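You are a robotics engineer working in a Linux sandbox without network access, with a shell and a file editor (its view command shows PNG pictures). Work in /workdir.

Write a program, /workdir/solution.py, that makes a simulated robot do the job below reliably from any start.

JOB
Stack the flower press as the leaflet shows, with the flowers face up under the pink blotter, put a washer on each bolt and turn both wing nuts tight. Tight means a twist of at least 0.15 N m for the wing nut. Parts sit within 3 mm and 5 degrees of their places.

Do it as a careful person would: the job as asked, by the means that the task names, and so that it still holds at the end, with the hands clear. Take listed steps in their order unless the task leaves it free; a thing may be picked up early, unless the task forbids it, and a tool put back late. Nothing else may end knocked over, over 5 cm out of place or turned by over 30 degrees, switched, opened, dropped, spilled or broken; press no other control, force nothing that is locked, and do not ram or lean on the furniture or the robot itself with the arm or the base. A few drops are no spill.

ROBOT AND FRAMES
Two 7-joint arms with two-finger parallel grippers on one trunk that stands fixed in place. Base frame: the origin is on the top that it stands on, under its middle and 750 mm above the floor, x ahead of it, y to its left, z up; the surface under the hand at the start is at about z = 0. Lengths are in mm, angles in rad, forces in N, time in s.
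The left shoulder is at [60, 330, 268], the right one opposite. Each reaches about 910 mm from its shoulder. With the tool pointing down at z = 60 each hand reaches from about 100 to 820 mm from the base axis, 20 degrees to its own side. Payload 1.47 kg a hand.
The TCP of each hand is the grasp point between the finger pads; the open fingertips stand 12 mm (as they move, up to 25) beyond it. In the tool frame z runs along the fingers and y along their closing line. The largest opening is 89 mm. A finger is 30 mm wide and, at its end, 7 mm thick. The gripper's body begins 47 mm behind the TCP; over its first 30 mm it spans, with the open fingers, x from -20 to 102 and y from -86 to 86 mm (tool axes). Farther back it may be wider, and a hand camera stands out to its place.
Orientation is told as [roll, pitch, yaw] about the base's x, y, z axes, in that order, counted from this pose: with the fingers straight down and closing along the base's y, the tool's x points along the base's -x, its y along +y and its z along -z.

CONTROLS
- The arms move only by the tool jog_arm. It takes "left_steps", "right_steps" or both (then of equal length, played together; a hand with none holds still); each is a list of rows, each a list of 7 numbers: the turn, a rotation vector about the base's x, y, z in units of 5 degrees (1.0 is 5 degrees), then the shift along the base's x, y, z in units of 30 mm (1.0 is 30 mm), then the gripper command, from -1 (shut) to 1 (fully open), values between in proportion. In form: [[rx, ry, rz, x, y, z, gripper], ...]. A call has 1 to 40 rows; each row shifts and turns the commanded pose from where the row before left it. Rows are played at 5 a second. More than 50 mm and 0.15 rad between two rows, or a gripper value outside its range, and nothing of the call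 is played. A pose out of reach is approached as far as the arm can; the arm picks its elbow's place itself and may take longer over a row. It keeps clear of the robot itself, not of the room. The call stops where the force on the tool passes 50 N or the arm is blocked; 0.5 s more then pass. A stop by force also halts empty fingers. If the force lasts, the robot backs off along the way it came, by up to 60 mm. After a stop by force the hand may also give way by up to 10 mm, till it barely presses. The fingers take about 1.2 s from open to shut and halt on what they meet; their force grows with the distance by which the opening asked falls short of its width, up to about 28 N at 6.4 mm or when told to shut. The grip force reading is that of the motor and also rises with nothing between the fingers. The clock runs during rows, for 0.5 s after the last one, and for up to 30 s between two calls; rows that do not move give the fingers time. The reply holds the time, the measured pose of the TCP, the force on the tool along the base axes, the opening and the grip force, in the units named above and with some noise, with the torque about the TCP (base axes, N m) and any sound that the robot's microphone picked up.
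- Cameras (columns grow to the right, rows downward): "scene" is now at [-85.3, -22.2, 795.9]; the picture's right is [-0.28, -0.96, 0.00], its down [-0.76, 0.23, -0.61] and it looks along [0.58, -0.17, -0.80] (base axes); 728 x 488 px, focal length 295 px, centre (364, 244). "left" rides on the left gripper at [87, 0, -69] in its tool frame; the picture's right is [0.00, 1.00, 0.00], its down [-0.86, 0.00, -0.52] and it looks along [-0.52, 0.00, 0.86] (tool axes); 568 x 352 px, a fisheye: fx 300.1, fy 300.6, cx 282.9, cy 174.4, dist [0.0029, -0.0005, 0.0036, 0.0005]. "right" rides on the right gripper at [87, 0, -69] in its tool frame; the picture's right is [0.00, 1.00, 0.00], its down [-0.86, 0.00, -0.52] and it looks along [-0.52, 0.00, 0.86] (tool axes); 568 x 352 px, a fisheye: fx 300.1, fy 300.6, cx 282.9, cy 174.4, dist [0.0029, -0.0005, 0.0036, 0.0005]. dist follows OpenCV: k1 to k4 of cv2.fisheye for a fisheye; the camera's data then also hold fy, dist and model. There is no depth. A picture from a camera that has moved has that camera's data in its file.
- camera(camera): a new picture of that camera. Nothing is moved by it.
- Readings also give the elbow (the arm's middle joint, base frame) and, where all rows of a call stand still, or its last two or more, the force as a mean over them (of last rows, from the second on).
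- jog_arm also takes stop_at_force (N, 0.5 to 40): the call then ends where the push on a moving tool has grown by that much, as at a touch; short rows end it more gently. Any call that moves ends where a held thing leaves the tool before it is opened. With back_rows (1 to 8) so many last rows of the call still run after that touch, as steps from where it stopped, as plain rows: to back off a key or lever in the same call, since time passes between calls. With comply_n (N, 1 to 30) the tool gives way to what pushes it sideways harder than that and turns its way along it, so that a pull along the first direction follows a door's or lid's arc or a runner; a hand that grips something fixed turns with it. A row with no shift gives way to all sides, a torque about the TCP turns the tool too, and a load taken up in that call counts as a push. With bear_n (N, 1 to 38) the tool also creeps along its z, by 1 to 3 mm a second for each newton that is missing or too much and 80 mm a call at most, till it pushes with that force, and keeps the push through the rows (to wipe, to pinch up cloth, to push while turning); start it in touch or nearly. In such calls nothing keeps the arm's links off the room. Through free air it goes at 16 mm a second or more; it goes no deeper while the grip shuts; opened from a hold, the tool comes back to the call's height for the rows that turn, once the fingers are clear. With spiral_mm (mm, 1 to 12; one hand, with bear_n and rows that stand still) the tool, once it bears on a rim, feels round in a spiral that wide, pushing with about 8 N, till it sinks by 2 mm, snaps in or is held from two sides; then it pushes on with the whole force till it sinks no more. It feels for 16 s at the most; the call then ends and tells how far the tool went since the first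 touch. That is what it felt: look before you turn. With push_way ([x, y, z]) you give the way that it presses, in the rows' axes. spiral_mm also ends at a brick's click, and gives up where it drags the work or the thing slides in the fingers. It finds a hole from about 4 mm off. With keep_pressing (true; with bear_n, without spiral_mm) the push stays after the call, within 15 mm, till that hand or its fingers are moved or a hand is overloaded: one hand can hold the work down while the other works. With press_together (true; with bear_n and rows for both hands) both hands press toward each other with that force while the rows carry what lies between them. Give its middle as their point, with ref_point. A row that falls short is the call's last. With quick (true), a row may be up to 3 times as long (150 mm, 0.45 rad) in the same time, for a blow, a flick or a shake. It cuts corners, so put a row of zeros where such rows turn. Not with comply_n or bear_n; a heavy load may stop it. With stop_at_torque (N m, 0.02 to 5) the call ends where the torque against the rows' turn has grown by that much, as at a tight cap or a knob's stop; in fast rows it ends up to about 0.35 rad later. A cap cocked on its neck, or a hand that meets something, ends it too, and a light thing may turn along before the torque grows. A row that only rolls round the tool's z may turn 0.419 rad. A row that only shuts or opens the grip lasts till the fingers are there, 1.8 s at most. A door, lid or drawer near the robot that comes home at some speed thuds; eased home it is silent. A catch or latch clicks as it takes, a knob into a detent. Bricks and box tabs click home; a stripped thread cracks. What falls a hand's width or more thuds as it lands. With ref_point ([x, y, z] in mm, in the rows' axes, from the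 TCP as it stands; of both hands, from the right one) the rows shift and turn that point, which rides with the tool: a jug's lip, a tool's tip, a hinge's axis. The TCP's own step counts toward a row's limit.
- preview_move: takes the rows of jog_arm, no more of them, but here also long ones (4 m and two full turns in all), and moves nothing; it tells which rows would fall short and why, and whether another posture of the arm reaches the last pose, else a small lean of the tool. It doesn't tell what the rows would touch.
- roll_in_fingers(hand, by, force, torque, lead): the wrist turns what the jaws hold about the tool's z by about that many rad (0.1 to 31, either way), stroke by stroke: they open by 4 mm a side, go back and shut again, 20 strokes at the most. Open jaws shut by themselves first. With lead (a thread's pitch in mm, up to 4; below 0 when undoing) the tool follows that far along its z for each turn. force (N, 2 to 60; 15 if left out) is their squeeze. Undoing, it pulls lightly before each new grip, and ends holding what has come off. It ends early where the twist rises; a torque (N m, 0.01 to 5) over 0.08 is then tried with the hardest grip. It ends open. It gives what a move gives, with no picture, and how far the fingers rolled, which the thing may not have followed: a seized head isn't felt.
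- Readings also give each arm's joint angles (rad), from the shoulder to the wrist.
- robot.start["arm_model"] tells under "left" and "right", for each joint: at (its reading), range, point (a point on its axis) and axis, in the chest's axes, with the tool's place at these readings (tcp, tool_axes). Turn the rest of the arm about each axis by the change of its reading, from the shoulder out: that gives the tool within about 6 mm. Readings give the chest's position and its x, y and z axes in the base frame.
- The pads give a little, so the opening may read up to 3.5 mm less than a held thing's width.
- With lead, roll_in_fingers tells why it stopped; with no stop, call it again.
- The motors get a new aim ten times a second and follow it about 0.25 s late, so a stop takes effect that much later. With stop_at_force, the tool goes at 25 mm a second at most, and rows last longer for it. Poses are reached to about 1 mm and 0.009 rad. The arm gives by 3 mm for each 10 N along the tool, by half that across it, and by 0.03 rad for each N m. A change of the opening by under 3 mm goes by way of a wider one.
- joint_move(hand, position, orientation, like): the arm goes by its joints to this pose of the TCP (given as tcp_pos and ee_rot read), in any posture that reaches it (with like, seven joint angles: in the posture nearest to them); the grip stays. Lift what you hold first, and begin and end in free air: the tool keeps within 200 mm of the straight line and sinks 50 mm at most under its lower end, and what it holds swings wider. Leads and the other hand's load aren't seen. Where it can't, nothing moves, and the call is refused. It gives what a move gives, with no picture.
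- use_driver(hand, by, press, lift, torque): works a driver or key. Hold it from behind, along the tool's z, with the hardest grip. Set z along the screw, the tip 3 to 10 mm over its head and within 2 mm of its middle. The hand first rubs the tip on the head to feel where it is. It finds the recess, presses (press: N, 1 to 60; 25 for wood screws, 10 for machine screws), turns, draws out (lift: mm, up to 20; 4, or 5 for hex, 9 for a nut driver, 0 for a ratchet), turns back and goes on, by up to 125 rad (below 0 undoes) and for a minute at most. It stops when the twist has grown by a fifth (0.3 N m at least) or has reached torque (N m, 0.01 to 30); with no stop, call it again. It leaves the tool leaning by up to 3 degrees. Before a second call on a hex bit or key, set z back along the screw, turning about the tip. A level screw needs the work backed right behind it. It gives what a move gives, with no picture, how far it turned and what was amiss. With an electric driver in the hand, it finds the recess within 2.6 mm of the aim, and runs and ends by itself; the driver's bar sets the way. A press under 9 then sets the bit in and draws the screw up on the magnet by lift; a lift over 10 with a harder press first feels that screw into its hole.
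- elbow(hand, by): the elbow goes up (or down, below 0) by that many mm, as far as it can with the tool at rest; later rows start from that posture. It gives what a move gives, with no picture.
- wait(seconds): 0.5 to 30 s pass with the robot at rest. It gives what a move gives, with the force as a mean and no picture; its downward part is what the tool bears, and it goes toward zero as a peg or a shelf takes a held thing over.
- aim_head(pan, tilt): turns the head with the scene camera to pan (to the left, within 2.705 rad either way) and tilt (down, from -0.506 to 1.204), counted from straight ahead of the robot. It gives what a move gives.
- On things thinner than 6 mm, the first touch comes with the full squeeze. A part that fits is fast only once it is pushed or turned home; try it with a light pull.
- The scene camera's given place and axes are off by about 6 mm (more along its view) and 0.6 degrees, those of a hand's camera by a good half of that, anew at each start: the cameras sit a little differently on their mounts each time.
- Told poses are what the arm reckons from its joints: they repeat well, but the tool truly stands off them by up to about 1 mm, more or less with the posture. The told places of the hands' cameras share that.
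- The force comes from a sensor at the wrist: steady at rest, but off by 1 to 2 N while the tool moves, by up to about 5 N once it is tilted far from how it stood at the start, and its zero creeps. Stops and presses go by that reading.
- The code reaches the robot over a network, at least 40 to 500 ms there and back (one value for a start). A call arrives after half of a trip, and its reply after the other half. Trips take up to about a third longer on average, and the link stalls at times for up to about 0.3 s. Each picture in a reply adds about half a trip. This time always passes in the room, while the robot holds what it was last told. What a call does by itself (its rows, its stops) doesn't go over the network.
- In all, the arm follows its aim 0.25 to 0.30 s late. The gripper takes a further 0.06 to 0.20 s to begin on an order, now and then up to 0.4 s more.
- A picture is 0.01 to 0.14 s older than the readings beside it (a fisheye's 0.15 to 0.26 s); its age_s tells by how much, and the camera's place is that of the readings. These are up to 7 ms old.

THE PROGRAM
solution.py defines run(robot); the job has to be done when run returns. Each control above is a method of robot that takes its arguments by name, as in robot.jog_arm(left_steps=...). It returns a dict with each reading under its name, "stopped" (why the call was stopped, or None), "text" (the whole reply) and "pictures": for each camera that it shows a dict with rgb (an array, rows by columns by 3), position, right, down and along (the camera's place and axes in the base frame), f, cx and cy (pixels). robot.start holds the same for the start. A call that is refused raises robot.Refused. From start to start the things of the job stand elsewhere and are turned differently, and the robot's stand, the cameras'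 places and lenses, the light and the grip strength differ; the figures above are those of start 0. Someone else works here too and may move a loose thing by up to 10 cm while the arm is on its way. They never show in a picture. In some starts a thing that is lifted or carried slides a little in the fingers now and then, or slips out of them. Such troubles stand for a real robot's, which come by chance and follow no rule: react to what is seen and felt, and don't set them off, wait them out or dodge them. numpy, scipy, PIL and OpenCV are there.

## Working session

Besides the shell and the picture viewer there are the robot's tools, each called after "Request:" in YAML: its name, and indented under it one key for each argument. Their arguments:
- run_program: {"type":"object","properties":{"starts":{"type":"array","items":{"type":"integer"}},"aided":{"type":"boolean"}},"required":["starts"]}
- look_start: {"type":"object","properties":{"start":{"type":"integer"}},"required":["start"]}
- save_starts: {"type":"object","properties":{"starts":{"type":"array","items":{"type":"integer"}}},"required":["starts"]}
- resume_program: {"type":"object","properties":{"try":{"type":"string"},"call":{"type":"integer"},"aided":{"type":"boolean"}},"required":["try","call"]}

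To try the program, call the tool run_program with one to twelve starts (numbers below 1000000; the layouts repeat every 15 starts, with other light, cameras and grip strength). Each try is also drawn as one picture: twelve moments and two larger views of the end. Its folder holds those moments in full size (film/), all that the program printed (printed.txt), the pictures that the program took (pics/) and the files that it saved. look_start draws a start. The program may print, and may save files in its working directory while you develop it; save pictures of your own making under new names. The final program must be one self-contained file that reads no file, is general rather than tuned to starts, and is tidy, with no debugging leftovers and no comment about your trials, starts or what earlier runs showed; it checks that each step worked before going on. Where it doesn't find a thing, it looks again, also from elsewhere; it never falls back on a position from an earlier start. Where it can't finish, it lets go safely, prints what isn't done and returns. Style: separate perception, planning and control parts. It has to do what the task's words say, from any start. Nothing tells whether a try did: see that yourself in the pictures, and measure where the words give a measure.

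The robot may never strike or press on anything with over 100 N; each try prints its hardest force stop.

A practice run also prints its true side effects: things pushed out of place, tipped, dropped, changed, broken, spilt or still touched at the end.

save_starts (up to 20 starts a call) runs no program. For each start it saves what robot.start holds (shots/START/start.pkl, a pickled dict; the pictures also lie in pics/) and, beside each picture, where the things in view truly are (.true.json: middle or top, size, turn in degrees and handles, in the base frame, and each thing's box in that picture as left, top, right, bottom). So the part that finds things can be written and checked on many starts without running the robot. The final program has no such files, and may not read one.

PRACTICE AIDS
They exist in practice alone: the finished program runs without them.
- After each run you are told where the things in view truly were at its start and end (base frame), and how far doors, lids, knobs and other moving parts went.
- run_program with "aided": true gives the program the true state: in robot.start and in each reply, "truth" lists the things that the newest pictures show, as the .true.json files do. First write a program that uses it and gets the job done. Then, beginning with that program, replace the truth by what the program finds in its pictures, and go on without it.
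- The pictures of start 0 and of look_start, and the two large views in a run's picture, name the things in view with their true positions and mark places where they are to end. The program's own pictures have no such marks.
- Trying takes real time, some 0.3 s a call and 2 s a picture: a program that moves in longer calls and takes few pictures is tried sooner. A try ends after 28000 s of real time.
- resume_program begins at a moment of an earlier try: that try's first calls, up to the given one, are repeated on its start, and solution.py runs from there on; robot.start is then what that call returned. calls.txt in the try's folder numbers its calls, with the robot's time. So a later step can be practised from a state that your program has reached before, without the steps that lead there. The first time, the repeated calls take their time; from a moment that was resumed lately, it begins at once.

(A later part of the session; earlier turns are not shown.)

```bash
cd /workdir; cat src/20_find.py
```

```text
# ======================================================================================================================
# Perception: finding the things
# ======================================================================================================================

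NEUTRAL_TONE = np.array([0.29, -0.07], np.float32)
TABLE_AREA = ((200.0, -620.0), (700.0, 720.0))


@dataclass(eq=False)
class Part:
    kind: str
    pose: np.ndarray
    score: float = 1.0

    def outline(self, eye):
        if self.kind == "nut":
            return nut_outline(eye)
        return washer_outline(eye) if self.kind == "washer" else plate_outline(self.kind, eye)

    def points(self):
        """Points that stand for the part's body, in the world's frame."""
        if self.kind == "washer":
            return carry(self.pose, np.concatenate([ring(16) * SIZES["washer"][0] / 2 + z * UP for z in (0, 4)]))
        return carry(self.pose, NUT_FILLING[::3] if self.kind == "nut" else box_points(*box_of(self.kind)))


@dataclass(eq=False)
class Press(Part):
    """The base with what has been put on it. Its ends are 1 and -1, after the sign of their x."""
    layers: int = 0
    washers: frozenset = frozenset()
    nuts: frozenset = frozenset()

    @property
    def top_kind(self):
        return LEAFLET_ORDER[self.layers - 1] if self.layers else "base"

    @property
    def height(self):
        return BASE_FACE + sum(SIZES[kind][2] for kind in LEAFLET_ORDER[:self.layers])

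    def foot(self, end):
        """The height from which this end's bolt stands free."""
        return self.height + (SIZES["washer"][2] if end in self.washers else 0)

    def bolt(self, end, z=BOLT_TOP):
        return carry(self.pose, (end * BOLT_X, 0, z))

    def bolts_outline(self, eye, ends=ENDS):
        return sum((bolt_outline(end * BOLT_X, self.foot(end), eye) for end in ends if end not in self.nuts), NO_OUTLINE)

    def outline(self, eye):
        return rectangle_outline((*SIZES[self.top_kind][:2], self.height), eye) + self.bolts_outline(eye)

    def points(self):
        low, high = box_of("base")
        pieces = [box_points(low, (*high[:2], self.height))]
        for end in ENDS:
            radius, top = (16, BOLT_TOP + 14) if end in self.nuts else (BOLT_RADIUS, BOLT_TOP)
            pieces.append(box_points((end * BOLT_X - radius, -radius, self.height), (end * BOLT_X + radius, radius, top)))
        return carry(self.pose, np.concatenate(pieces))


@dataclass
class Scene:
    """What lies on the table. `parts` are the loose ones."""
    mat: np.ndarray
    leaflet: np.ndarray
    press: Press
    parts: list


def greenness(tones):
    return (np.linalg.norm(tones, axis=-1) < 0.15).astype(np.float32)


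def greyness(tones):
    return np.clip(1.75 - np.linalg.norm(tones - NEUTRAL_TONE, axis=-1) / 0.11, 0, 1)


def brassiness(tones):
    return np.clip((tones[..., 1] - 0.5 * tones[..., 0] - 0.08) / 0.14, 0, 1)


def level_grid(low, high, z, cell):
    x, y = np.meshgrid(np.arange(low[0], high[0], cell), np.arange(low[1], high[1], cell))
    return np.stack([x, y, np.full_like(x, z)], -1)


def colour_share(views, points, measure):
    """How well each point has a colour, as a mean over the views that show it, and whether any view does."""
    total = count = 0
    for view in views:
        pixels = view.project(points)
        shown = view.shows(pixels)
        total, count = total + shown * measure(view.sample(pixels, view.tones)), count + shown
    return total / np.maximum(count, 1), count > 0


def peaks(values, floor, spacing):
    """Indices of the local maxima above `floor`, the highest first."""
    found = np.argwhere((values >= cv2.dilate(values, np.ones((spacing, spacing), np.uint8))) & (values > floor))
    return [tuple(index) for index in sorted(found, key=lambda index: -values[tuple(index)])]


def distinct(parts, spacing):
    """The best of each group of parts that lie at one place."""
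    kept = []
    for part in sorted(parts, key=lambda part: -part.score):
        if all(apart(part.pose, other.pose) > spacing for other in kept):
            kept.append(part)
    return kept


def find_mat(views):
    """The mat's frame, with x across it and away from the robot, or None."""
    grid = level_grid(*TABLE_AREA, MAT_TOP, 3.0)
    green = cv2.morphologyEx((colour_share(views, grid, greenness)[0] > 0.4).astype(np.uint8), cv2.MORPH_OPEN,
                             np.ones((2, 2), np.uint8))
    _, labels, stats, _ = cv2.connectedComponentsWithStats(cv2.dilate(green, np.ones((9, 9), np.uint8)))
    if len(stats) < 2:
        return None
    inside = (labels == 1 + np.argmax(stats[1:, cv2.CC_STAT_AREA])) & (green > 0)
    centre, sides, degrees = cv2.minAreaRect(grid[inside][:, :2].astype(np.float32))
    if np.abs(np.sort(sides) - np.sort(MAT_SIZE[:2])).max() > 40:
        return None
    yaw = wrap(np.radians(degrees + (90 if sides[0] > sides[1] else 0)), np.pi)
    return fit_outline(views, lambda eye: rectangle_outline(MAT_SIZE, eye), frame(*centre, yaw=yaw), level_slack(5, 0.02)).pose


def find_leaflet(views, mat):
    """The frame in the middle of the leaflet's foot, with x toward the mat and z up the sheet, or None.

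    The white margin along the foot is told from the bare table before it and beside it.
    """
    def whiteness(poses, z):
        line = [(0, y, z) for y in np.linspace(-0.5, 0.5, 60) * LEAFLET_WIDTH]
        grey, shown = colour_share(views, np.array([carry(pose, line) for pose in poses]), greyness)
        return np.where(shown, grey, 0.5).mean(1)

    near_edge = mat[0, 3] - MAT_SIZE[0] / 2
    poses = [frame(x, 0, 0, pitch=-LEAFLET_LEAN, yaw=yaw)
             for x in np.arange(near_edge - 140, near_edge + 30, 2) for yaw in np.radians(np.arange(-15, 16))]
    steps = whiteness(poses, 4) - whiteness(poses, -4)
    poses = [poses[np.argmax(steps)] @ frame(y=y) for y in range(-200, 201, 2)]
    return poses[np.argmax(whiteness(poses, 4) + whiteness(poses, 8))] if steps.max() > 0.2 else None


def rectangles(view, z, sizes):
    """Where rectangles of these sizes show on the level z: (score, pose of the face, size), the best first."""
    cell = 2.0
    middle = view.on_level(view.centre, z)
    half = max(1.1 * np.linalg.norm(middle - view.eye), 170.0)
    grid = level_grid(middle[:2] - half, middle[:2] + half, z, cell)
    pixels = view.project(grid)
    hidden = cv2.erode(view.shows(pixels).astype(np.uint8), np.ones((3, 3), np.uint8)) == 0
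    colours = view.sample(pixels) @ EDGE_CHANNELS.T
    slope_x, slope_y = (cv2.Sobel(colours, cv2.CV_32F, *order) / 8 for order in ((1, 0), (0, 1)))
    xx, xy, yy = (np.sum(a * b, 2) for a, b in ((slope_x, slope_x), (slope_x, slope_y), (slope_y, slope_y)))
    shape, angles = hidden.shape[::-1], np.arange(0, 180, 3)
    scores = np.zeros((len(sizes), len(angles)) + hidden.shape, np.float32)
    for turn, angle in enumerate(angles):
        c, s = float(np.cos(np.radians(angle))), float(np.sin(np.radians(angle)))
        along = np.sqrt(np.maximum(c * c * xx + 2 * c * s * xy + s * s * yy, 0))
        across = np.sqrt(np.maximum(xx + yy - along ** 2, 0))
        straighten = cv2.getRotationMatrix2D((shape[0] / 2, shape[1] / 2), float(angle), 1)
        flanks, ends = (cv2.dilate(cv2.warpAffine(np.where(hidden, 0.4, np.clip((a - 2 * b - 0.5) / 3, 0, 1)), straighten,
                                                  shape), np.ones(kernel, np.uint8))
                        for a, b, kernel in ((across, along, (3, 1)), (along, across, (1, 5))))
        for index, (length, width) in enumerate(np.round(np.array(sizes) / cell).astype(int)):
            long, short = cv2.blur(flanks, (length - 4, 1)), cv2.blur(ends, (1, width - 4))
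            sides = [np.roll(long, width // 2, 0), np.roll(long, width // 2 - width, 0),
                     np.roll(short, length // 2, 1), np.roll(short, length // 2 - length, 1)]
            score = (2 * sides[0] + 2 * sides[1] + sides[2] + sides[3] + 2 * np.minimum(sides[0], sides[1])) / 8
            scores[index, turn] = cv2.warpAffine(score, straighten, shape, flags=cv2.WARP_INVERSE_MAP | cv2.INTER_LINEAR)
    found = []
    for size, by_angle in zip(sizes, scores):
        best = by_angle.max(0)
        for at in peaks(best, 0.66, 9)[:12]:
            yaw = np.radians(angles[np.argmax(by_angle[:, at[0], at[1]])])
            found.append((float(best[at]), frame(*grid[at], yaw=yaw), size))
    return sorted(found, key=lambda option: -option[0])


def face_kind(views, face):
    """What the colours on a board's upper face say that it is; a bare brown face counts as a spacer."""
    points = carry(face, level_grid((-50, -16), (51, 17), 0.0, 4.0).reshape(-1, 3))
    samples = [view.sample(pixels, view.tones)[view.shows(pixels)] for view in views for pixels in [view.project(points)]]
    tones = max(samples, key=len)
    if len(tones) < 0.3 * len(points) or greenness(tones).mean() > 0.25:
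        return None
    red, yellow = np.median(tones, 0)
    printed = np.percentile(np.linalg.norm(tones - (red, yellow), axis=1), 93) > 0.16
    if yellow < 0.05 and red > 0.46:
        return "pink blotter"
    if printed:
        return "flower blotter" if yellow < 0.05 else "top"
    return "spacer" if yellow > 0.1 else None


def has_bolts(views, face):
    shares = [colour_share(views, carry(face, [(end * BOLT_X, 0, z) for z in range(5, 24, 2)]), greyness)[0].mean()
              for end in ENDS]
    return max(shares) > 0.45


def find_boards(views, levels):
    """The boards whose upper faces lie about on these levels. A brown board with bolts is told as the base."""
    faces = []
    for _, face, _ in sorted((option for view in views for z in levels for option in rectangles(view, z, [(149, 51)])),
                             key=lambda option: -option[0]):
        if face_kind(views, face) is None or any(apart(face, other.pose) < 20 for other in faces):
            continue
        fit = fit_outline(views, lambda eye: rectangle_outline((149, 51, 0), eye), face, (4, 4, 5, 0.05, 0.05, 0.05))
        kind = face_kind(views, fit.pose)
        if kind and fit.support > 0.5:
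            faces.append(Part("base" if kind == "spacer" and has_bolts(views, fit.pose) else kind, fit.pose, fit.support))
    boards = []
    for face in distinct(faces, 20):
        board = (Press if face.kind == "base" else Part)(face.kind, face.pose @ frame(z=-SIZES[face.kind][2]))
        fit = fit_outline(views, board.outline, board.pose, (2, 2, 3, 0.05, 0.05, 0.03), (3, 2.5, 2))
        if fit.support > 0.55:
            boards.append(Part(face.kind, fit.pose, fit.support))
    return boards


def blobs(views, measure, radius, floor):
    """Points in space at which a spot of a colour, about `radius` wide, shows in the views."""
    maps = []
    for view in views:
        spread = 0.6 * radius * view.focal[0] / (1.15 * view.eye[2])
        mask = measure(view.tones) * view.clear
        maps.append(cv2.GaussianBlur(mask, (0, 0), spread) - cv2.GaussianBlur(mask, (0, 0), 2.5 * spread))
    heights = np.arange(0.0, 72.0)
    spots = []
    for view, values in zip(views, maps):
        for row, column in peaks(values, floor, 9)[:12]:
            line = np.array([view.on_level((column, row), z) for z in heights])
            total = count = 0
            for other, other_values in zip(views, maps):
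                pixels = other.project(line)
                shown = other.shows(pixels)
                total, count = total + shown * other.sample(pixels, other_values), count + shown
            scores = total / (count + 0.3) - 1e-4 * np.abs(heights - 14)
            point = line[np.argmax(scores)]
            if scores.max() > 0.7 * floor and np.all((TABLE_AREA[0] < point[:2]) & (point[:2] < TABLE_AREA[1])):
                spots.append(Part("spot", frame(*point), float(scores.max())))
    return distinct(spots, 1.6 * radius)


def find_washers(views):
    washers = []
    for spot in blobs(views, greyness, 9.0, 0.2):
        fit = fit_outline(views, washer_outline, shifted(spot.pose, dz=-3), (2, 2, 4, 0.1, 0.1, 1e-5), (5, 3, 2.5, 2))
        face = carry(fit.pose, ring(12) * 6 + SIZES["washer"][2] * UP)
        if fit.support > 0.5 and colour_share(views, face, greyness)[0].mean() > 0.6:
            washers.append(Part("washer", fit.pose, fit.support))
    return distinct(washers, 12)


def nut_filling():
    """Points that fill a wing nut."""
    points = np.mgrid[-16.2:17:1.2, -6:7:1.2, 0.4:17:1.2].reshape(3, -1).T
    radius = np.hypot(points[:, 0], points[:, 1])
    outline = np.array(WING_OUTLINE, np.float32)
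    in_hub = (radius > NUT_HOLE) & (radius < HUB_RADIUS) & (points[:, 2] < HUB_HEIGHT)
    in_wing = np.array([cv2.pointPolygonTest(outline, (abs(x), z), False) >= 0 for x, _, z in points.tolist()])
    return points[in_hub | (in_wing & (np.abs(points[:, 1]) < WING_THICKNESS / 2))]


def all_turns():
    """Rotations spread over all ways in which a wing nut can lie."""
    turns = []
    for tilt in np.radians(np.arange(0, 181, 18)):
        for way in np.linspace(0, np.pi, max(1, round(10 * np.sin(tilt))), endpoint=False):
            turns += [Rotation.from_euler("zyz", [way, tilt, yaw]).as_matrix() for yaw in np.radians(np.arange(0, 360, 15))]
    return np.array(turns)


NUT_FILLING, NUT_TURNS = nut_filling(), all_turns()
NUT_MIDDLE = np.array([0.0, 0.0, 7.0])


def nut_overlaps(views, middle, turns):
    """How well the silhouettes of a nut at `middle`, turned in each of these ways, cover the brass in the views."""
    cell, count = 1.5, 30
    ticks = (np.arange(count) + 0.5 - count / 2) * cell
    common = either = 0
    for view in views:
        sight = unit(middle - view.eye)
        right = unit(np.cross(view.pose[:3, 1], sight))
        axes = np.stack([right, np.cross(sight, right)], 1)
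        pixels = view.project(middle + np.stack(np.meshgrid(ticks, ticks), -1).reshape(-1, 2) @ axes.T)
        shown = view.shows(pixels).astype(np.float32)
        brass = brassiness(view.sample(pixels, view.tones)) * shown
        cells = ((NUT_FILLING - NUT_MIDDLE) @ (turns.transpose(0, 2, 1) @ axes) / cell + count / 2).astype(int)
        covered = np.zeros((len(turns), count * count), np.float32)
        covered[np.arange(len(turns))[:, None], cells[..., 1] * count + cells[..., 0]] = 1
        common, either = common + covered @ brass, either + covered @ (shown - brass) + brass.sum()
    return common / np.maximum(either, 1)


def nut_pose(middle, turn):
    pose = frame(*middle)
    pose[:3, :3] = turn
    return pose @ frame(*-NUT_MIDDLE)


def find_nuts(views):
    """The nuts, with their rough poses."""
    nuts = []
    for spot in blobs(views, brassiness, 11.0, 0.2):
        overlaps = nut_overlaps(views, spot.pose[:3, 3], NUT_TURNS) + 0.05 * NUT_TURNS[:, 2, 2]
        if overlaps.max() > 0.35:
            nuts.append(Part("nut", nut_pose(spot.pose[:3, 3], NUT_TURNS[np.argmax(overlaps)]), float(overlaps.max())))
    return nuts


def fit_nut(views, rough):
    """The exact pose of a nut from close views: the likeliest ways of lying are fitted and compared."""
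    middle = carry(rough, NUT_MIDDLE)
    overlaps = nut_overlaps(views, middle, NUT_TURNS)
    starts = [NUT_TURNS[np.argmax(overlaps + NUT_TURNS[:, 2, 2] * 10)]]
    for turn in NUT_TURNS[np.argsort(-overlaps)[:60]]:
        relative = np.abs((np.array(starts).transpose(0, 2, 1) @ turn)[:, 0, 0]), np.array(starts)[:, :, 2] @ turn[:, 2]
        if len(starts) < 7 and np.minimum(*relative).max() < np.cos(0.5):
            starts.append(turn)
    nuts = []
    for turn in starts:
        fit = fit_outline(views, nut_outline, nut_pose(middle, turn), (2, 2, 2, 0.2, 0.2, 0.2), (7, 5, 3, 2.5, 2))
        overlap = nut_overlaps(views, carry(fit.pose, NUT_MIDDLE), fit.pose[None, :3, :3])[0]
        nuts.append(Part("nut", fit.pose, (fit.support + overlap) / 2))
    return max(nuts, key=lambda nut: nut.score)


def read_scene(views, before):
    """Everything on the table. What the views do not show of the mat, the leaflet and the press is kept from before."""
    mat = find_mat(views)
    if mat is None and before is None:
        return None
    mat = before.mat if mat is None else mat
    leaflet = find_leaflet(views, mat)
    if leaflet is not None:
        for view in views:
            view.hide(leaflet, [((0, -LEAFLET_WIDTH / 2, z), (0, LEAFLET_WIDTH / 2, z + 50)) for z in range(0, 250, 50)])
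    elif before is not None:
        leaflet = before.leaflet
    press = before.press if before else None
    parts = find_boards(views, [18.0] + ([MAT_TOP + press.height] if press and press.layers > 1 else []))
    on_top = "base" if press is None or press.top_kind == "spacer" else press.top_kind
    for part in [part for part in parts if part.kind in (on_top, "base")]:
        parts.remove(part)
        press = press or Press("base", part.pose)
        press = replace(press, pose=facing_as(part.pose, press.pose) @ frame(z=SIZES[part.kind][2] - press.height))
    for view in views:
        for part in parts + ([press] if press else []):
            if getattr(part, "top_kind", part.kind) == "flower blotter":
                low, high = box_of("flower blotter")
                view.hide(part.pose, [(low, (*high[:2], getattr(part, "height", high[2])))])
    for part in find_washers(views) + find_nuts(views):
        bolts = [frame(*press.bolt(end)) for end in ENDS] if press else []
        if all(apart(part.pose, bolt) > 9 for bolt in bolts):
            parts.append(part)
    return Scene(mat, leaflet, press, parts)


def straightened(views, part, tolerance, height_slack):
    """The part fitted once more as level, if its length rises by less than `tolerance`."""
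    if tilt_of(part.pose) * SIZES[part.kind][0] > tolerance:
        return part
    slack = (1, 1, height_slack, 1e-5, 1e-5, 1e-5 if part.kind == "washer" else 0.03)
    return replace(part, pose=fit_outline(views, part.outline, levelled(part.pose), slack, (3, 2)).pose)


def fit_part(views, part):
    """A part with its exact pose from close views, or None if it is not about where it was."""
    if part.kind == "nut":
        near = [nut for nut in find_nuts(views) if apart(nut.pose, part.pose) < 25]
        found = fit_nut(views, near[0].pose) if near else None
    else:
        slack = (3, 3, 3, 0.15, 0.15, 1e-5) if part.kind == "washer" else (3, 3, 3, 0.05, 0.05, 0.05)
        fit = fit_outline(views, part.outline, part.pose, slack)
        found = replace(part, pose=fit.pose, score=fit.support)
    if found is None or found.score < 0.55:
        return None
    return straightened(views, found, 5.0 if part.kind == "nut" else 3.0, 1.0)


def fit_held(view, part, hand):
    """A part between the fingers of a hand at the pose `hand`, followed if it has slid or swung, or None."""
    steady = {"washer": (1.5, 1.5, 0.2, 0.02, 0.02, 1e-5), "nut": (1, 2, 0.5, 0.08, 0.03, 0.05)}.get(
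        part.kind, (2, 1, 1.5, 0.03, 0.05, 0.03))
    fit = fit_outline([view], part.outline, part.pose, steady, (6, 3, 2.5, 2))
    if fit.support < 0.65 or apart(fit.pose, part.pose) > 2:
        loose = np.maximum(steady, (2, 2, 2, 0.05, 0.05, 0)) * (1, 1, 1, 2, 2, 1)
        starts = [turned(shifted(part.pose, *(hand[:3, :3] @ (along, 0, down))), part.pose[:3, 3], hand[:3, 1] * swing)
                  for along, down, swing in product((0, -7, 7), (0, -4), (0, -0.2, 0.2))]
        fit = max((fit_outline([view], part.outline, start, loose) for start in starts), key=lambda fit: fit.support)
    if fit.support < 0.55:
        return None
    return straightened([view], replace(part, pose=fit.pose, score=fit.support), 2.5, 0.2)


def fit_bolts(views, press, ends):
    """The press's pose from its bolts alone, or None."""
    fit = fit_outline(views, lambda eye: press.bolts_outline(eye, ends), levelled(press.pose, MAT_TOP),
                      level_slack(2, 0.02 if len(ends) > 1 else 1e-5), (7, 5, 3, 2.5, 2))
    return fit.pose if fit.support > 0.5 and fit.seen > 12 else None


def read_press(views, press):
    """The press from close views, with one layer more if that is what they show, or None if it is not there."""
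    options = []
    for layers in range(press.layers, min(press.layers + 1, len(LEAFLET_ORDER)) + 1):
        option = replace(press, layers=layers)
        fit = fit_outline(views, option.outline, press.pose, (3, 3, 1, 0.02, 0.02, 0.05))
        option.pose, option.score = fit.pose, fit.support - 0.1 * abs(fit.pose[2, 3] - press.pose[2, 3])
        kind = face_kind(views, option.pose @ frame(z=option.height))
        if kind == (option.top_kind if layers else "spacer") and option.score > 0.45:
            options.append(option)
    if not options:
        return None
    found = max(options, key=lambda option: option.score)
    if found.layers == len(LEAFLET_ORDER):
        def shows(end, radius, z, measure):
            return colour_share(views, found.bolt(end, z) + ring(24) * radius, measure)[0].mean()

        found.nuts = frozenset(end for end in ENDS if shows(end, 4.8, BOLT_TOP - 3, brassiness) > 0.4)
        found.washers = frozenset(end for end in ENDS if (end in found.nuts and end in press.washers)
                                  or shows(end, 7.0, found.height + 4, greyness) > 0.6)
    return found


def fit_seated_nut(views, press, end):
    """The pose of the nut on this end's bolt, or None."""
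    spots = [spot.pose[:3, 3] for spot in blobs(views, brassiness, 11.0, 0.15)
             if np.linalg.norm(spot.pose[:3, 3] - press.bolt(end)) < 14]
    if not spots:
        return None
    turns = np.array([frame(yaw=yaw)[:3, :3] for yaw in np.radians(np.arange(0, 180, 6))])
    start = nut_pose(spots[0], turns[np.argmax(nut_overlaps(views, spots[0], turns))])
    fit = fit_outline(views, nut_outline, start, (2, 2, 2, 1e-5, 1e-5, 0.1), (7, 5, 3, 2.5, 2))
    return fit.pose if fit.support > 0.45 else None
```

```bash
cd /workdir; cat src/30_plan.py src/40_hand.py
```

```text
# ======================================================================================================================
# Planning
# ======================================================================================================================

SHOULDER = np.array([60.0, 330.0])
ARM_REACH, WRIST_RANGE, MAX_TILT = 700.0, np.radians(150), np.radians(60)
APPROACH, GROUND_GAP = 24.0, 0.7
WORK_PLACE = (-15.0, 0.0)
THREADING_TURN = np.radians(250)


def middle_yaw(side, pose):
    """The yaw at which the wrist of this arm (1 left, -1 right) is in the middle of its range."""
    x, y = pose[:2, 3] - SHOULDER * (1, side)
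    return side * np.pi + float(np.arctan2(y, x))


def coordinates(side, pose):
    """Position, roll, pitch and yaw, with the yaw counted so that a straight way stays in the wrist's range."""
    roll, pitch, yaw = Rotation.from_matrix(pose[:3, :3]).as_euler("xyz")
    middle = middle_yaw(side, pose)
    return np.concatenate([pose[:3, 3], [roll, pitch, middle + wrap(yaw - middle)]])


def strain(side, pose):
    """A cost for an awkward pose of the hand; infinite where the arm is not to go."""
    twist = abs(wrap(yaw_of(pose) - middle_yaw(side, pose)))
    stretch = np.linalg.norm(carry(pose, (0, 0, 250))[:2] - SHOULDER * (1, side))
    if twist > WRIST_RANGE or stretch > ARM_REACH or tilt_of(pose) > MAX_TILT + 1e-3:
        return np.inf
    return 0.5 * twist ** 2 + 0.05 * max(stretch - 640, 0) + 3 * tilt_of(pose)


def camera_pose(x, y, z, pitch):
    """The pose of a hand whose camera is at this place, on the side away from the robot."""
    return frame(x, y, z, pitch=pitch, yaw=np.pi) @ frame(87, 0, -69)


def survey_poses(side, second_round):
    places = ((450, 330, 280), (450, 170, 280)) if second_round else ((490, 270, 330), (490, 70, 330))
    return [camera_pose(x, side * y, z, np.radians(22)) for x, y, z in places]


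def close_poses(point, wide):
    """Two poses from which a hand sees a thing past its fingers; `wide` for a thing as long as a plate."""
    ahead, aside, height = (8, 50, 140) if wide else (20, 40, 112)
    return [frame(point[0] - ahead, point[1] + way * aside, height, yaw=np.pi) for way in (-1, 1)]


def calibration_poses(side, plate):
    """Views of a plate from three sides and two heights."""
    across = wrap(yaw_of(plate) - np.pi / 2, np.pi)
    return [frame(*plate[:2, 3], z, yaw=across + side * quarters * np.pi / 2) @ frame(ahead, aside)
            for quarters, z, ahead, aside in ((1, 150, 0, 0), (1, 95, 0, 55), (1, 95, 0, -55), (2, 92, 20, 0), (3, 92, 0, 0))]


def lies_on_rails(part, mat):
    place = carry(inverse(mat), part.pose[:3, 3])[:2]
    return part.kind in PLATES and np.linalg.norm(place - np.array(PLATE_SEATS), axis=1).min() < 14


class Obstacles:
    """The things of a scene as a cloud of points."""

    def __init__(self, scene, without=None):
        self.mat = scene.mat
        half = np.array(MAT_SIZE) / 2
        rim = box_points((-half[0], -half[1], MAT_TOP), (half[0], half[1], MAT_TOP))
        fixed = [rim[np.any(np.abs(rim[:, :2]) == half[:2], 1)]] + [box_points(*box) for box in MAT_FIXTURES]
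        things = [carry(scene.mat, np.concatenate(fixed))]
        things += [part.points() for part in [scene.press, *scene.parts] if part is not None and part is not without]
        self.top = max(points[:, 2].max() for points in things)
        if scene.leaflet is not None:
            reach = LEAFLET_WIDTH / 2 + 12
            things.append(carry(scene.leaflet, box_points((4, -reach, 0), (4, reach, LEAFLET_LENGTH), 9)))
        self.points = np.unique(np.concatenate(things), axis=0)

    def ground(self, points):
        on_mat = np.all(np.abs(carry(inverse(self.mat), points)[..., :2]) < np.array(MAT_SIZE[:2]) / 2 + 1, -1)
        return np.where(on_mat, MAT_TOP, 0.0)

    def over_ground(self, pose, boxes):
        corners = carry(pose, np.concatenate([box_corners(*box) for box in boxes]))
        return float(np.min(corners[:, 2] - self.ground(corners)))

    def clearance(self, pose, boxes, enough, above=-1.0):
        """The distance from the boxes to the nearest point higher than `above`, counted up to `enough`."""
        local = (self.points[self.points[:, 2] > above] - pose[:3, 3]) @ pose[:3, :3]
        low, high = np.array(boxes, float).transpose(1, 0, 2)
        near = local[np.all((local > low.min(0) - enough) & (local < high.max(0) + enough), 1)][:, None]
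        gaps = np.linalg.norm(np.maximum(np.maximum(low - near, near - high), 0), axis=2)
        return float(gaps.min(initial=enough))


def cheapest(options, further_cost, count=6):
    """The best few of (cost, option) pairs, with a further cost that is worked out only where it can matter."""
    best = []
    for cost, option in sorted(options, key=lambda pair: pair[0]):
        if cost == np.inf or (len(best) == count and cost > best[-1][0]):
            break
        total = cost + further_cost(option)
        if total < np.inf:
            best = sorted(best + [(total, option)], key=lambda pair: pair[0])[:count]
    return best


def crowding(clearance, least, enough):
    return np.inf if clearance < least else 20 * ((enough - clearance) / enough) ** 2


@dataclass
class Grasp:
    """A pose of the hand in the part's frame. `on_ground`: the fingertips go down as far as the ground lets them."""
    pose: np.ndarray
    width: float
    opening: float
    on_ground: bool
    square: bool


def grips_of(kind):
    """Where a part can be gripped: (cost, frame with y across the part, width, how far the fingertips should pass it)."""
    _, width, height = SIZES[kind]
    if kind == "nut":
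        return [(0, frame(z=13, yaw=np.pi / 2), SIZES["nut"][0], 10.0), (14, frame(z=6), 2 * HUB_RADIUS, 5.0)]
    if kind == "washer":
        return [(0, frame(z=height, yaw=yaw), width, height + 5) for yaw in np.radians(np.arange(0, 180, 15))]
    depth = height - 2 if kind == "base" else height + 5.5
    return [(abs(x) / 4, frame(x, 0, height), width, depth) for x in (0, -12, 12, -24, 24)]


def hand_turns(grip):
    """Ways to turn the hand on a grip: closing along it or level, and leaning about that line by various angles."""
    across, up = grip[:3, 1], grip[:3, 2]
    if up[2] > 0.9999:
        return [grip[:3, :3]]
    turns = []
    for line in [across] + ([unit(across * (1, 1, 0))] if 0.1 < abs(across[2]) < 0.75 else []):
        ahead = unit(np.cross(line, UP))
        upright = np.stack([ahead, line, np.cross(ahead, line)], 1)
        leans = [np.arctan2(up @ ahead, up @ upright[:, 2]), *np.radians(np.arange(-60, 61, 15))]
        turns += [upright @ frame(pitch=lean)[:3, :3] for lean in leans]
    return turns


def plan_grasps(obstacles, side, part):
    """The best grasps of a part for one hand, as (cost, grasp)."""
    options = []
    for grip_cost, grip, width, depth in grips_of(part.kind):
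        grip = part.pose @ grip
        for turn in hand_turns(grip):
            askew = float(np.arccos(np.clip(turn[:, 2] @ grip[:3, 2], -1, 1)))
            slip = float(np.arccos(np.clip(abs(turn[:, 1] @ grip[:3, 1]), 0, 1)))
            for flip, along, shallower in product((0, np.pi), (0,) if width > 40 else (0, -5, 5, -10, 10), (0, 3, 6)):
                pose = grip.copy()
                pose[:3, :3] = turn
                pose = pose @ frame(along, 0, finger_length(width) - depth + shallower, yaw=flip)
                cost = strain(side, pose)
                if cost == np.inf:
                    continue
                lift = max(GROUND_GAP - obstacles.over_ground(pose, finger_boxes(width)[:2]), 0) / pose[2, 2]
                if depth - shallower - lift < 2.4 or (shallower and lift):
                    continue
                square = askew < 0.05 and grip_cost < 10 and abs(along) < 6
                cost += grip_cost + (0 if square else 12 + 8 * askew + 10 * slip) + 0.5 * abs(along) + 1.2 * (shallower + lift)
                for extra, room in ((0, 13), (2, 9), (5, 6)):
                    grasp = Grasp(inverse(part.pose) @ pose @ frame(z=lift), width * np.cos(slip), width + room, lift > 0, square)
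                    options.append((cost + extra, grasp))

    def further_cost(grasp):
        pose, boxes = part.pose @ grasp.pose, gripper_boxes(grasp.opening)
        if obstacles.over_ground(pose, boxes[2:]) < 2:
            return np.inf
        ways = ((pose, boxes), (pose, finger_boxes(grasp.width)), (pose @ frame(z=APPROACH / 2), boxes),
                (pose @ frame(z=APPROACH), boxes))
        return crowding(min(obstacles.clearance(*way, 5.0) for way in ways), 0.6, 5.0)

    return cheapest(options, further_cost)


def work_room(obstacles, press):
    """How crowded the room is that the hands need around a press at this pose."""
    fingers = obstacles.clearance(press, [((-95, -46, 0), (95, 46, 60))], 24.0, above=press[2, 3] + 0.5)
    cameras = obstacles.clearance(press, [((-170, -104, 118), (170, 104, 180))], 24.0)
    return crowding(min(fingers, cameras), 0, 24.0)


def lies_fit_for_work(scene):
    """Whether the press lies flat in the middle of the mat with one end toward each arm."""
    x, y = carry(inverse(scene.mat), scene.press.pose[:3, 3])[:2]
    askew = wrap(yaw_of(scene.press.pose) - yaw_of(scene.mat) - np.pi / 2, np.pi)
    flat = tilt_of(scene.press.pose) < 0.025 and abs(scene.press.pose[2, 3] - MAT_TOP) < 2.5
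    return flat and -100 < x < 35 and abs(y) < 45 and abs(askew) < 0.2


def resting_places(obstacles, scene, load, start):
    """Where a part may be put down, as (cost, pose): the press where it is built, a plate on rails, others on the mat."""
    if load.kind == "base":
        places = [(0.04 * np.hypot(x - WORK_PLACE[0], y - WORK_PLACE[1]), scene.mat @ frame(x, y, MAT_TOP, yaw=np.pi / 2))
                  for x in range(-90, 26, 5) for y in range(-30, 31, 10)]
        places = [(cost + work_room(obstacles, pose), pose) for cost, pose in places]
        return [(cost, pose @ frame(yaw=yaw)) for cost, pose in places for yaw in (0, np.pi)]
    if load.kind in PLATES:
        spots = [scene.mat @ frame(x, y, PLATE_REST, yaw=np.pi / 2) for x, y in PLATE_SEATS]
        yaws, box = (0, np.pi), box_of(load.kind)
    else:
        spots = [scene.mat @ frame(x, y, MAT_TOP) for x in range(-75, 76, 25) for y in range(-250, 251, 25)]
        spots = [spot for spot in spots if np.any(np.abs(carry(inverse(scene.press.pose), spot[:3, 3])[:2]) > (130, 65))]
        yaws, box = np.radians(np.arange(0, 360, 30)), ((-12, -12, 0), (12, 12, 17))
    places = [(crowding(obstacles.clearance(spot, [box], 30.0, above=spot[2, 3] + 0.5), 4, 30.0) + 0.02 * apart(spot, start), spot)
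              for spot in spots]
    return [(cost, spot @ frame(yaw=yaw)) for cost, spot in sorted(places, key=lambda pair: pair[0])[:12] for yaw in yaws]


def plan_put_downs(scene, side, load, opening, start):
    """The best poses of a hand for letting go of its load, with the load as level as the hand can make it."""
    obstacles = Obstacles(scene, scene.press if load.kind == "base" else None)
    boxes = gripper_boxes(opening + 10)
    options = []
    for cost, place in resting_places(obstacles, scene, load, start):
        level = place @ inverse(load.pose)
        for short in np.arange(0, max(tilt_of(level), 0.01), 0.15):
            pose = turned(level, place[:3, 3], unit(np.cross(level[:3, 2], UP)) * short)
            pose = shifted(pose, dz=place[2, 3] - replace(load, pose=pose @ load.pose).points()[:, 2].min())
            drop = max(GROUND_GAP - obstacles.over_ground(pose, boxes), 0)
            options.append((cost + strain(side, pose) + 20 * short + 1.5 * drop, shifted(pose, dz=drop)))
    return cheapest(options, lambda pose: crowding(obstacles.clearance(pose, boxes, 5.0), 0.6, 5.0))


def plan_way(obstacles, side, start, goal, boxes):
    """Poses that lead up, across above all things and clear of the leaflet, and down."""
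    corners = np.concatenate([box_corners(*box) for box in boxes])
    hanging = max(-(corners @ pose[2, :3]).min() for pose in (start, goal))
    for height in np.arange(obstacles.top + hanging + 8, 380, 15):
        ends = [at_height(pose, max(pose[2, 3], height)) for pose in (start, goal)]
        way = np.linspace(coordinates(side, ends[0]), coordinates(side, ends[1]), 25)[1:-1]
        if all(obstacles.clearance(frame(*station), boxes, 15.0, above=obstacles.top) >= 12 for station in way):
            break
    return [*ends, goal]


def holding_pose(press, end):
    """Where a hand grips the press at this end, leaning outward so that the other hand has room at the far bolt."""
    return press.pose @ frame(yaw=0 if end > 0 else np.pi) @ frame(72, 0, 28, pitch=np.radians(60))


def threading_pose(side, press, load, end):
    """The pose of a plate (`end` 0), a washer or a nut just above the bolt tips, turned to suit the wrist."""
    point = press.bolt(end, BOLT_TOP + 3)
    if end == 0:
        poses = [frame(*point, yaw=yaw_of(press.pose) + half) for half in (0, np.pi)]
        return min(poses, key=lambda pose: strain(side, pose @ inverse(load.pose)))
    wound_up = THREADING_TURN / 2 if load.kind == "nut" else 0
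    return frame(*point, yaw=middle_yaw(side, frame(*point)) + wound_up + yaw_of(load.pose))


def sighting_poses(press, target, load, end):
    """Two poses from which the camera sees the bolts past the load that is to go on them."""
    yaw = yaw_of(target @ inverse(load.pose))
    height = press.bolt(end)[2] + 14 - load.pose[2, 3]
    if end == 0:
        near = 1 if np.cos(yaw - yaw_of(press.pose)) < 0 else -1
        return [frame(*press.bolt(way * near)[:2], height, yaw=yaw) @ frame(50, way * 45) for way in (1, -1)]
    return [frame(*press.bolt(end)[:2], height, yaw=yaw) @ frame(50, way * 25) for way in (1, -1)]


# ======================================================================================================================
# Control: one arm with its gripper and camera
# ======================================================================================================================

TURN_UNIT, SHIFT_UNIT, FULL_OPENING, MAX_ROWS = np.radians(5), 30.0, 89.0, 40
REST_PLACE, REST_JOINTS = (400.0, 340.0, 300.0), np.radians([27, -30, -22, 131, -12, 77, 10])


class Hand:
    """Moves one hand along straight lines and keeps track of its commanded and its measured pose.

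    `load` is the part between the fingers, with its pose in the hand's frame.
    """

    def __init__(self, robot, name):
        self.robot, self.name = robot, name
        self.side = 1 if name == "left" else -1
        self.mount = np.eye(4)
        self.reply = robot.start
        self.aim = coordinates(self.side, self.pose)
        self.asked_opening = min(self.opening, FULL_OPENING)
        self.load = None
        self.resting = False

    def _reading(self, what):
        return self.reply[f"{self.name}_{what}"]

    @property
    def pose(self):
        return frame(*self._reading("tcp_pos"), *self._reading("ee_rot"))

    @property
    def opening(self):
        return float(self._reading("width"))

    @property
    def twist(self):
        """The torque with which the work resists a clockwise turn."""
        return float(self._reading("torque")[2])

    @property
    def load_pose(self):
        return self.pose @ self.load.pose

    def grips(self):
        return self.opening > self.asked_opening + 1.5

    def _stations(self, poses, step, turn):
        stations = [self.aim]
        for pose in poses:
            goal = coordinates(self.side, pose)
            way = goal - stations[-1]
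            count = int(np.ceil(max(np.linalg.norm(way[:3]) / step, np.abs(way[3:]).sum() / turn, 1e-6)))
            stations += list(np.linspace(stations[-1], goal, count + 1)[1:])
        return stations[1:]

    def _rows(self, stations):
        command = float(np.clip(2 * self.asked_opening / FULL_OPENING - 1, -1, 1))
        rows = []
        for last, station in zip([self.aim, *stations], stations):
            turn = Rotation.from_euler("xyz", station[3:]) * Rotation.from_euler("xyz", last[3:]).inv()
            rows.append([*(turn.as_rotvec() / TURN_UNIT), *((station[:3] - last[:3]) / SHIFT_UNIT), command])
        return {f"{self.name}_steps": np.array(rows).tolist()}

    def _play(self, stations, **options):
        """Send one row for each station. Returns whether the stop asked for was met; any other stop is trouble."""
        self.resting = False
        for first in range(0, len(stations), MAX_ROWS):
            some = stations[first:first + MAX_ROWS]
            self.reply = self.robot.jog_arm(**self._rows(some), **options)
            stopped = self.reply["stopped"]
            self.aim = coordinates(self.side, self.pose) if stopped else some[-1].copy()
            if "bear_n" in options:
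                self.aim[2] = self.pose[2, 3]
            if self.load and not self.grips():
                kind, self.load = self.load.kind, None
                raise Trouble(f"the {kind} slipped out of the fingers")
            if stopped and not any(option.startswith("stop_at") for option in options):
                raise Trouble(f"the {self.name} hand was {stopped}")
            if stopped:
                return True
        return False

    def can_reach(self, *poses):
        stations = self._stations(poses, 150.0, 0.6)
        return "fall short" not in self.robot.preview_move(**self._rows(stations))["text"]

    def move(self, *poses, step=35.0, turn=0.14, rest=2, **options):
        """Go through the poses in steps of at most this length and turn. Returns whether a stop asked for was met."""
        stations = self._stations(poses, step, turn)
        if self._play(stations + stations[-1:] * rest, **options):
            return True
        if np.linalg.norm(self.pose[:3, 3] - self.aim[:3]) > 10:
            self.aim = coordinates(self.side, self.pose)
            raise Trouble(f"the {self.name} hand did not get to its place")
        return False

    def settle(self, pose, tolerance=0.45, tries=3):
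        """Correct the commanded pose till the measured one agrees with this one."""
        for _ in range(tries):
            miss = coordinates(self.side, pose) - coordinates(self.side, self.pose)
            if np.hypot(*miss[:2]) < tolerance and abs(miss[5]) * BOLT_X < 1.5 * tolerance:
                return
            miss[3:5] = 0
            self._play([self.aim + 0.8 * miss])

    def advance(self, distance, force, step, way=-UP):
        """Go straight on till the push has grown by `force`. Returns whether something was touched."""
        return self.move(shifted(frame(*self.aim), *(way * distance)), step=step, rest=0, stop_at_force=force)

    def lift(self, distance, step=15.0):
        self.move(shifted(frame(*self.aim), dz=distance), step=step, rest=0)

    def turn_about(self, point, angle, step, **options):
        """Turn about the vertical through a point. Returns whether a stop asked for was met."""
        angles = np.linspace(0, angle, int(np.ceil(abs(angle) / step)) + 1)[1:]
        start = frame(*self.aim)
        return self.move(*(turned(start, point, UP * angle) for angle in angles), turn=2 * step, rest=0, **options)

    def set_opening(self, opening):
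        self.asked_opening = opening
        self._play([self.aim] * 2)

    def release(self, room=12.0):
        self.load = None
        self.set_opening(min(self.opening + room, FULL_OPENING))

    def pause(self):
        self.reply = self.robot.wait(seconds=0.5)

    def take_rest_posture(self):
        """Go by the joints to the side, in a posture that keeps shoulder and elbow off the things around."""
        x, y, z = REST_PLACE
        self.reply = self.robot.joint_move(hand=self.name, position=[x, self.side * y, z],
                                           orientation=[0, 0, self.side * np.pi], like=REST_JOINTS.tolist())
        self.aim = coordinates(self.side, self.pose)
        self.resting = True

    def look(self):
        self.reply = {**self.reply, **self.robot.camera(camera=self.name)}
        view = View(self.reply["pictures"][self.name], self.mount)
        view.hide(self.pose, finger_boxes(self.opening), margin=4)
        view.clear[-22:] = 0
        return view
```

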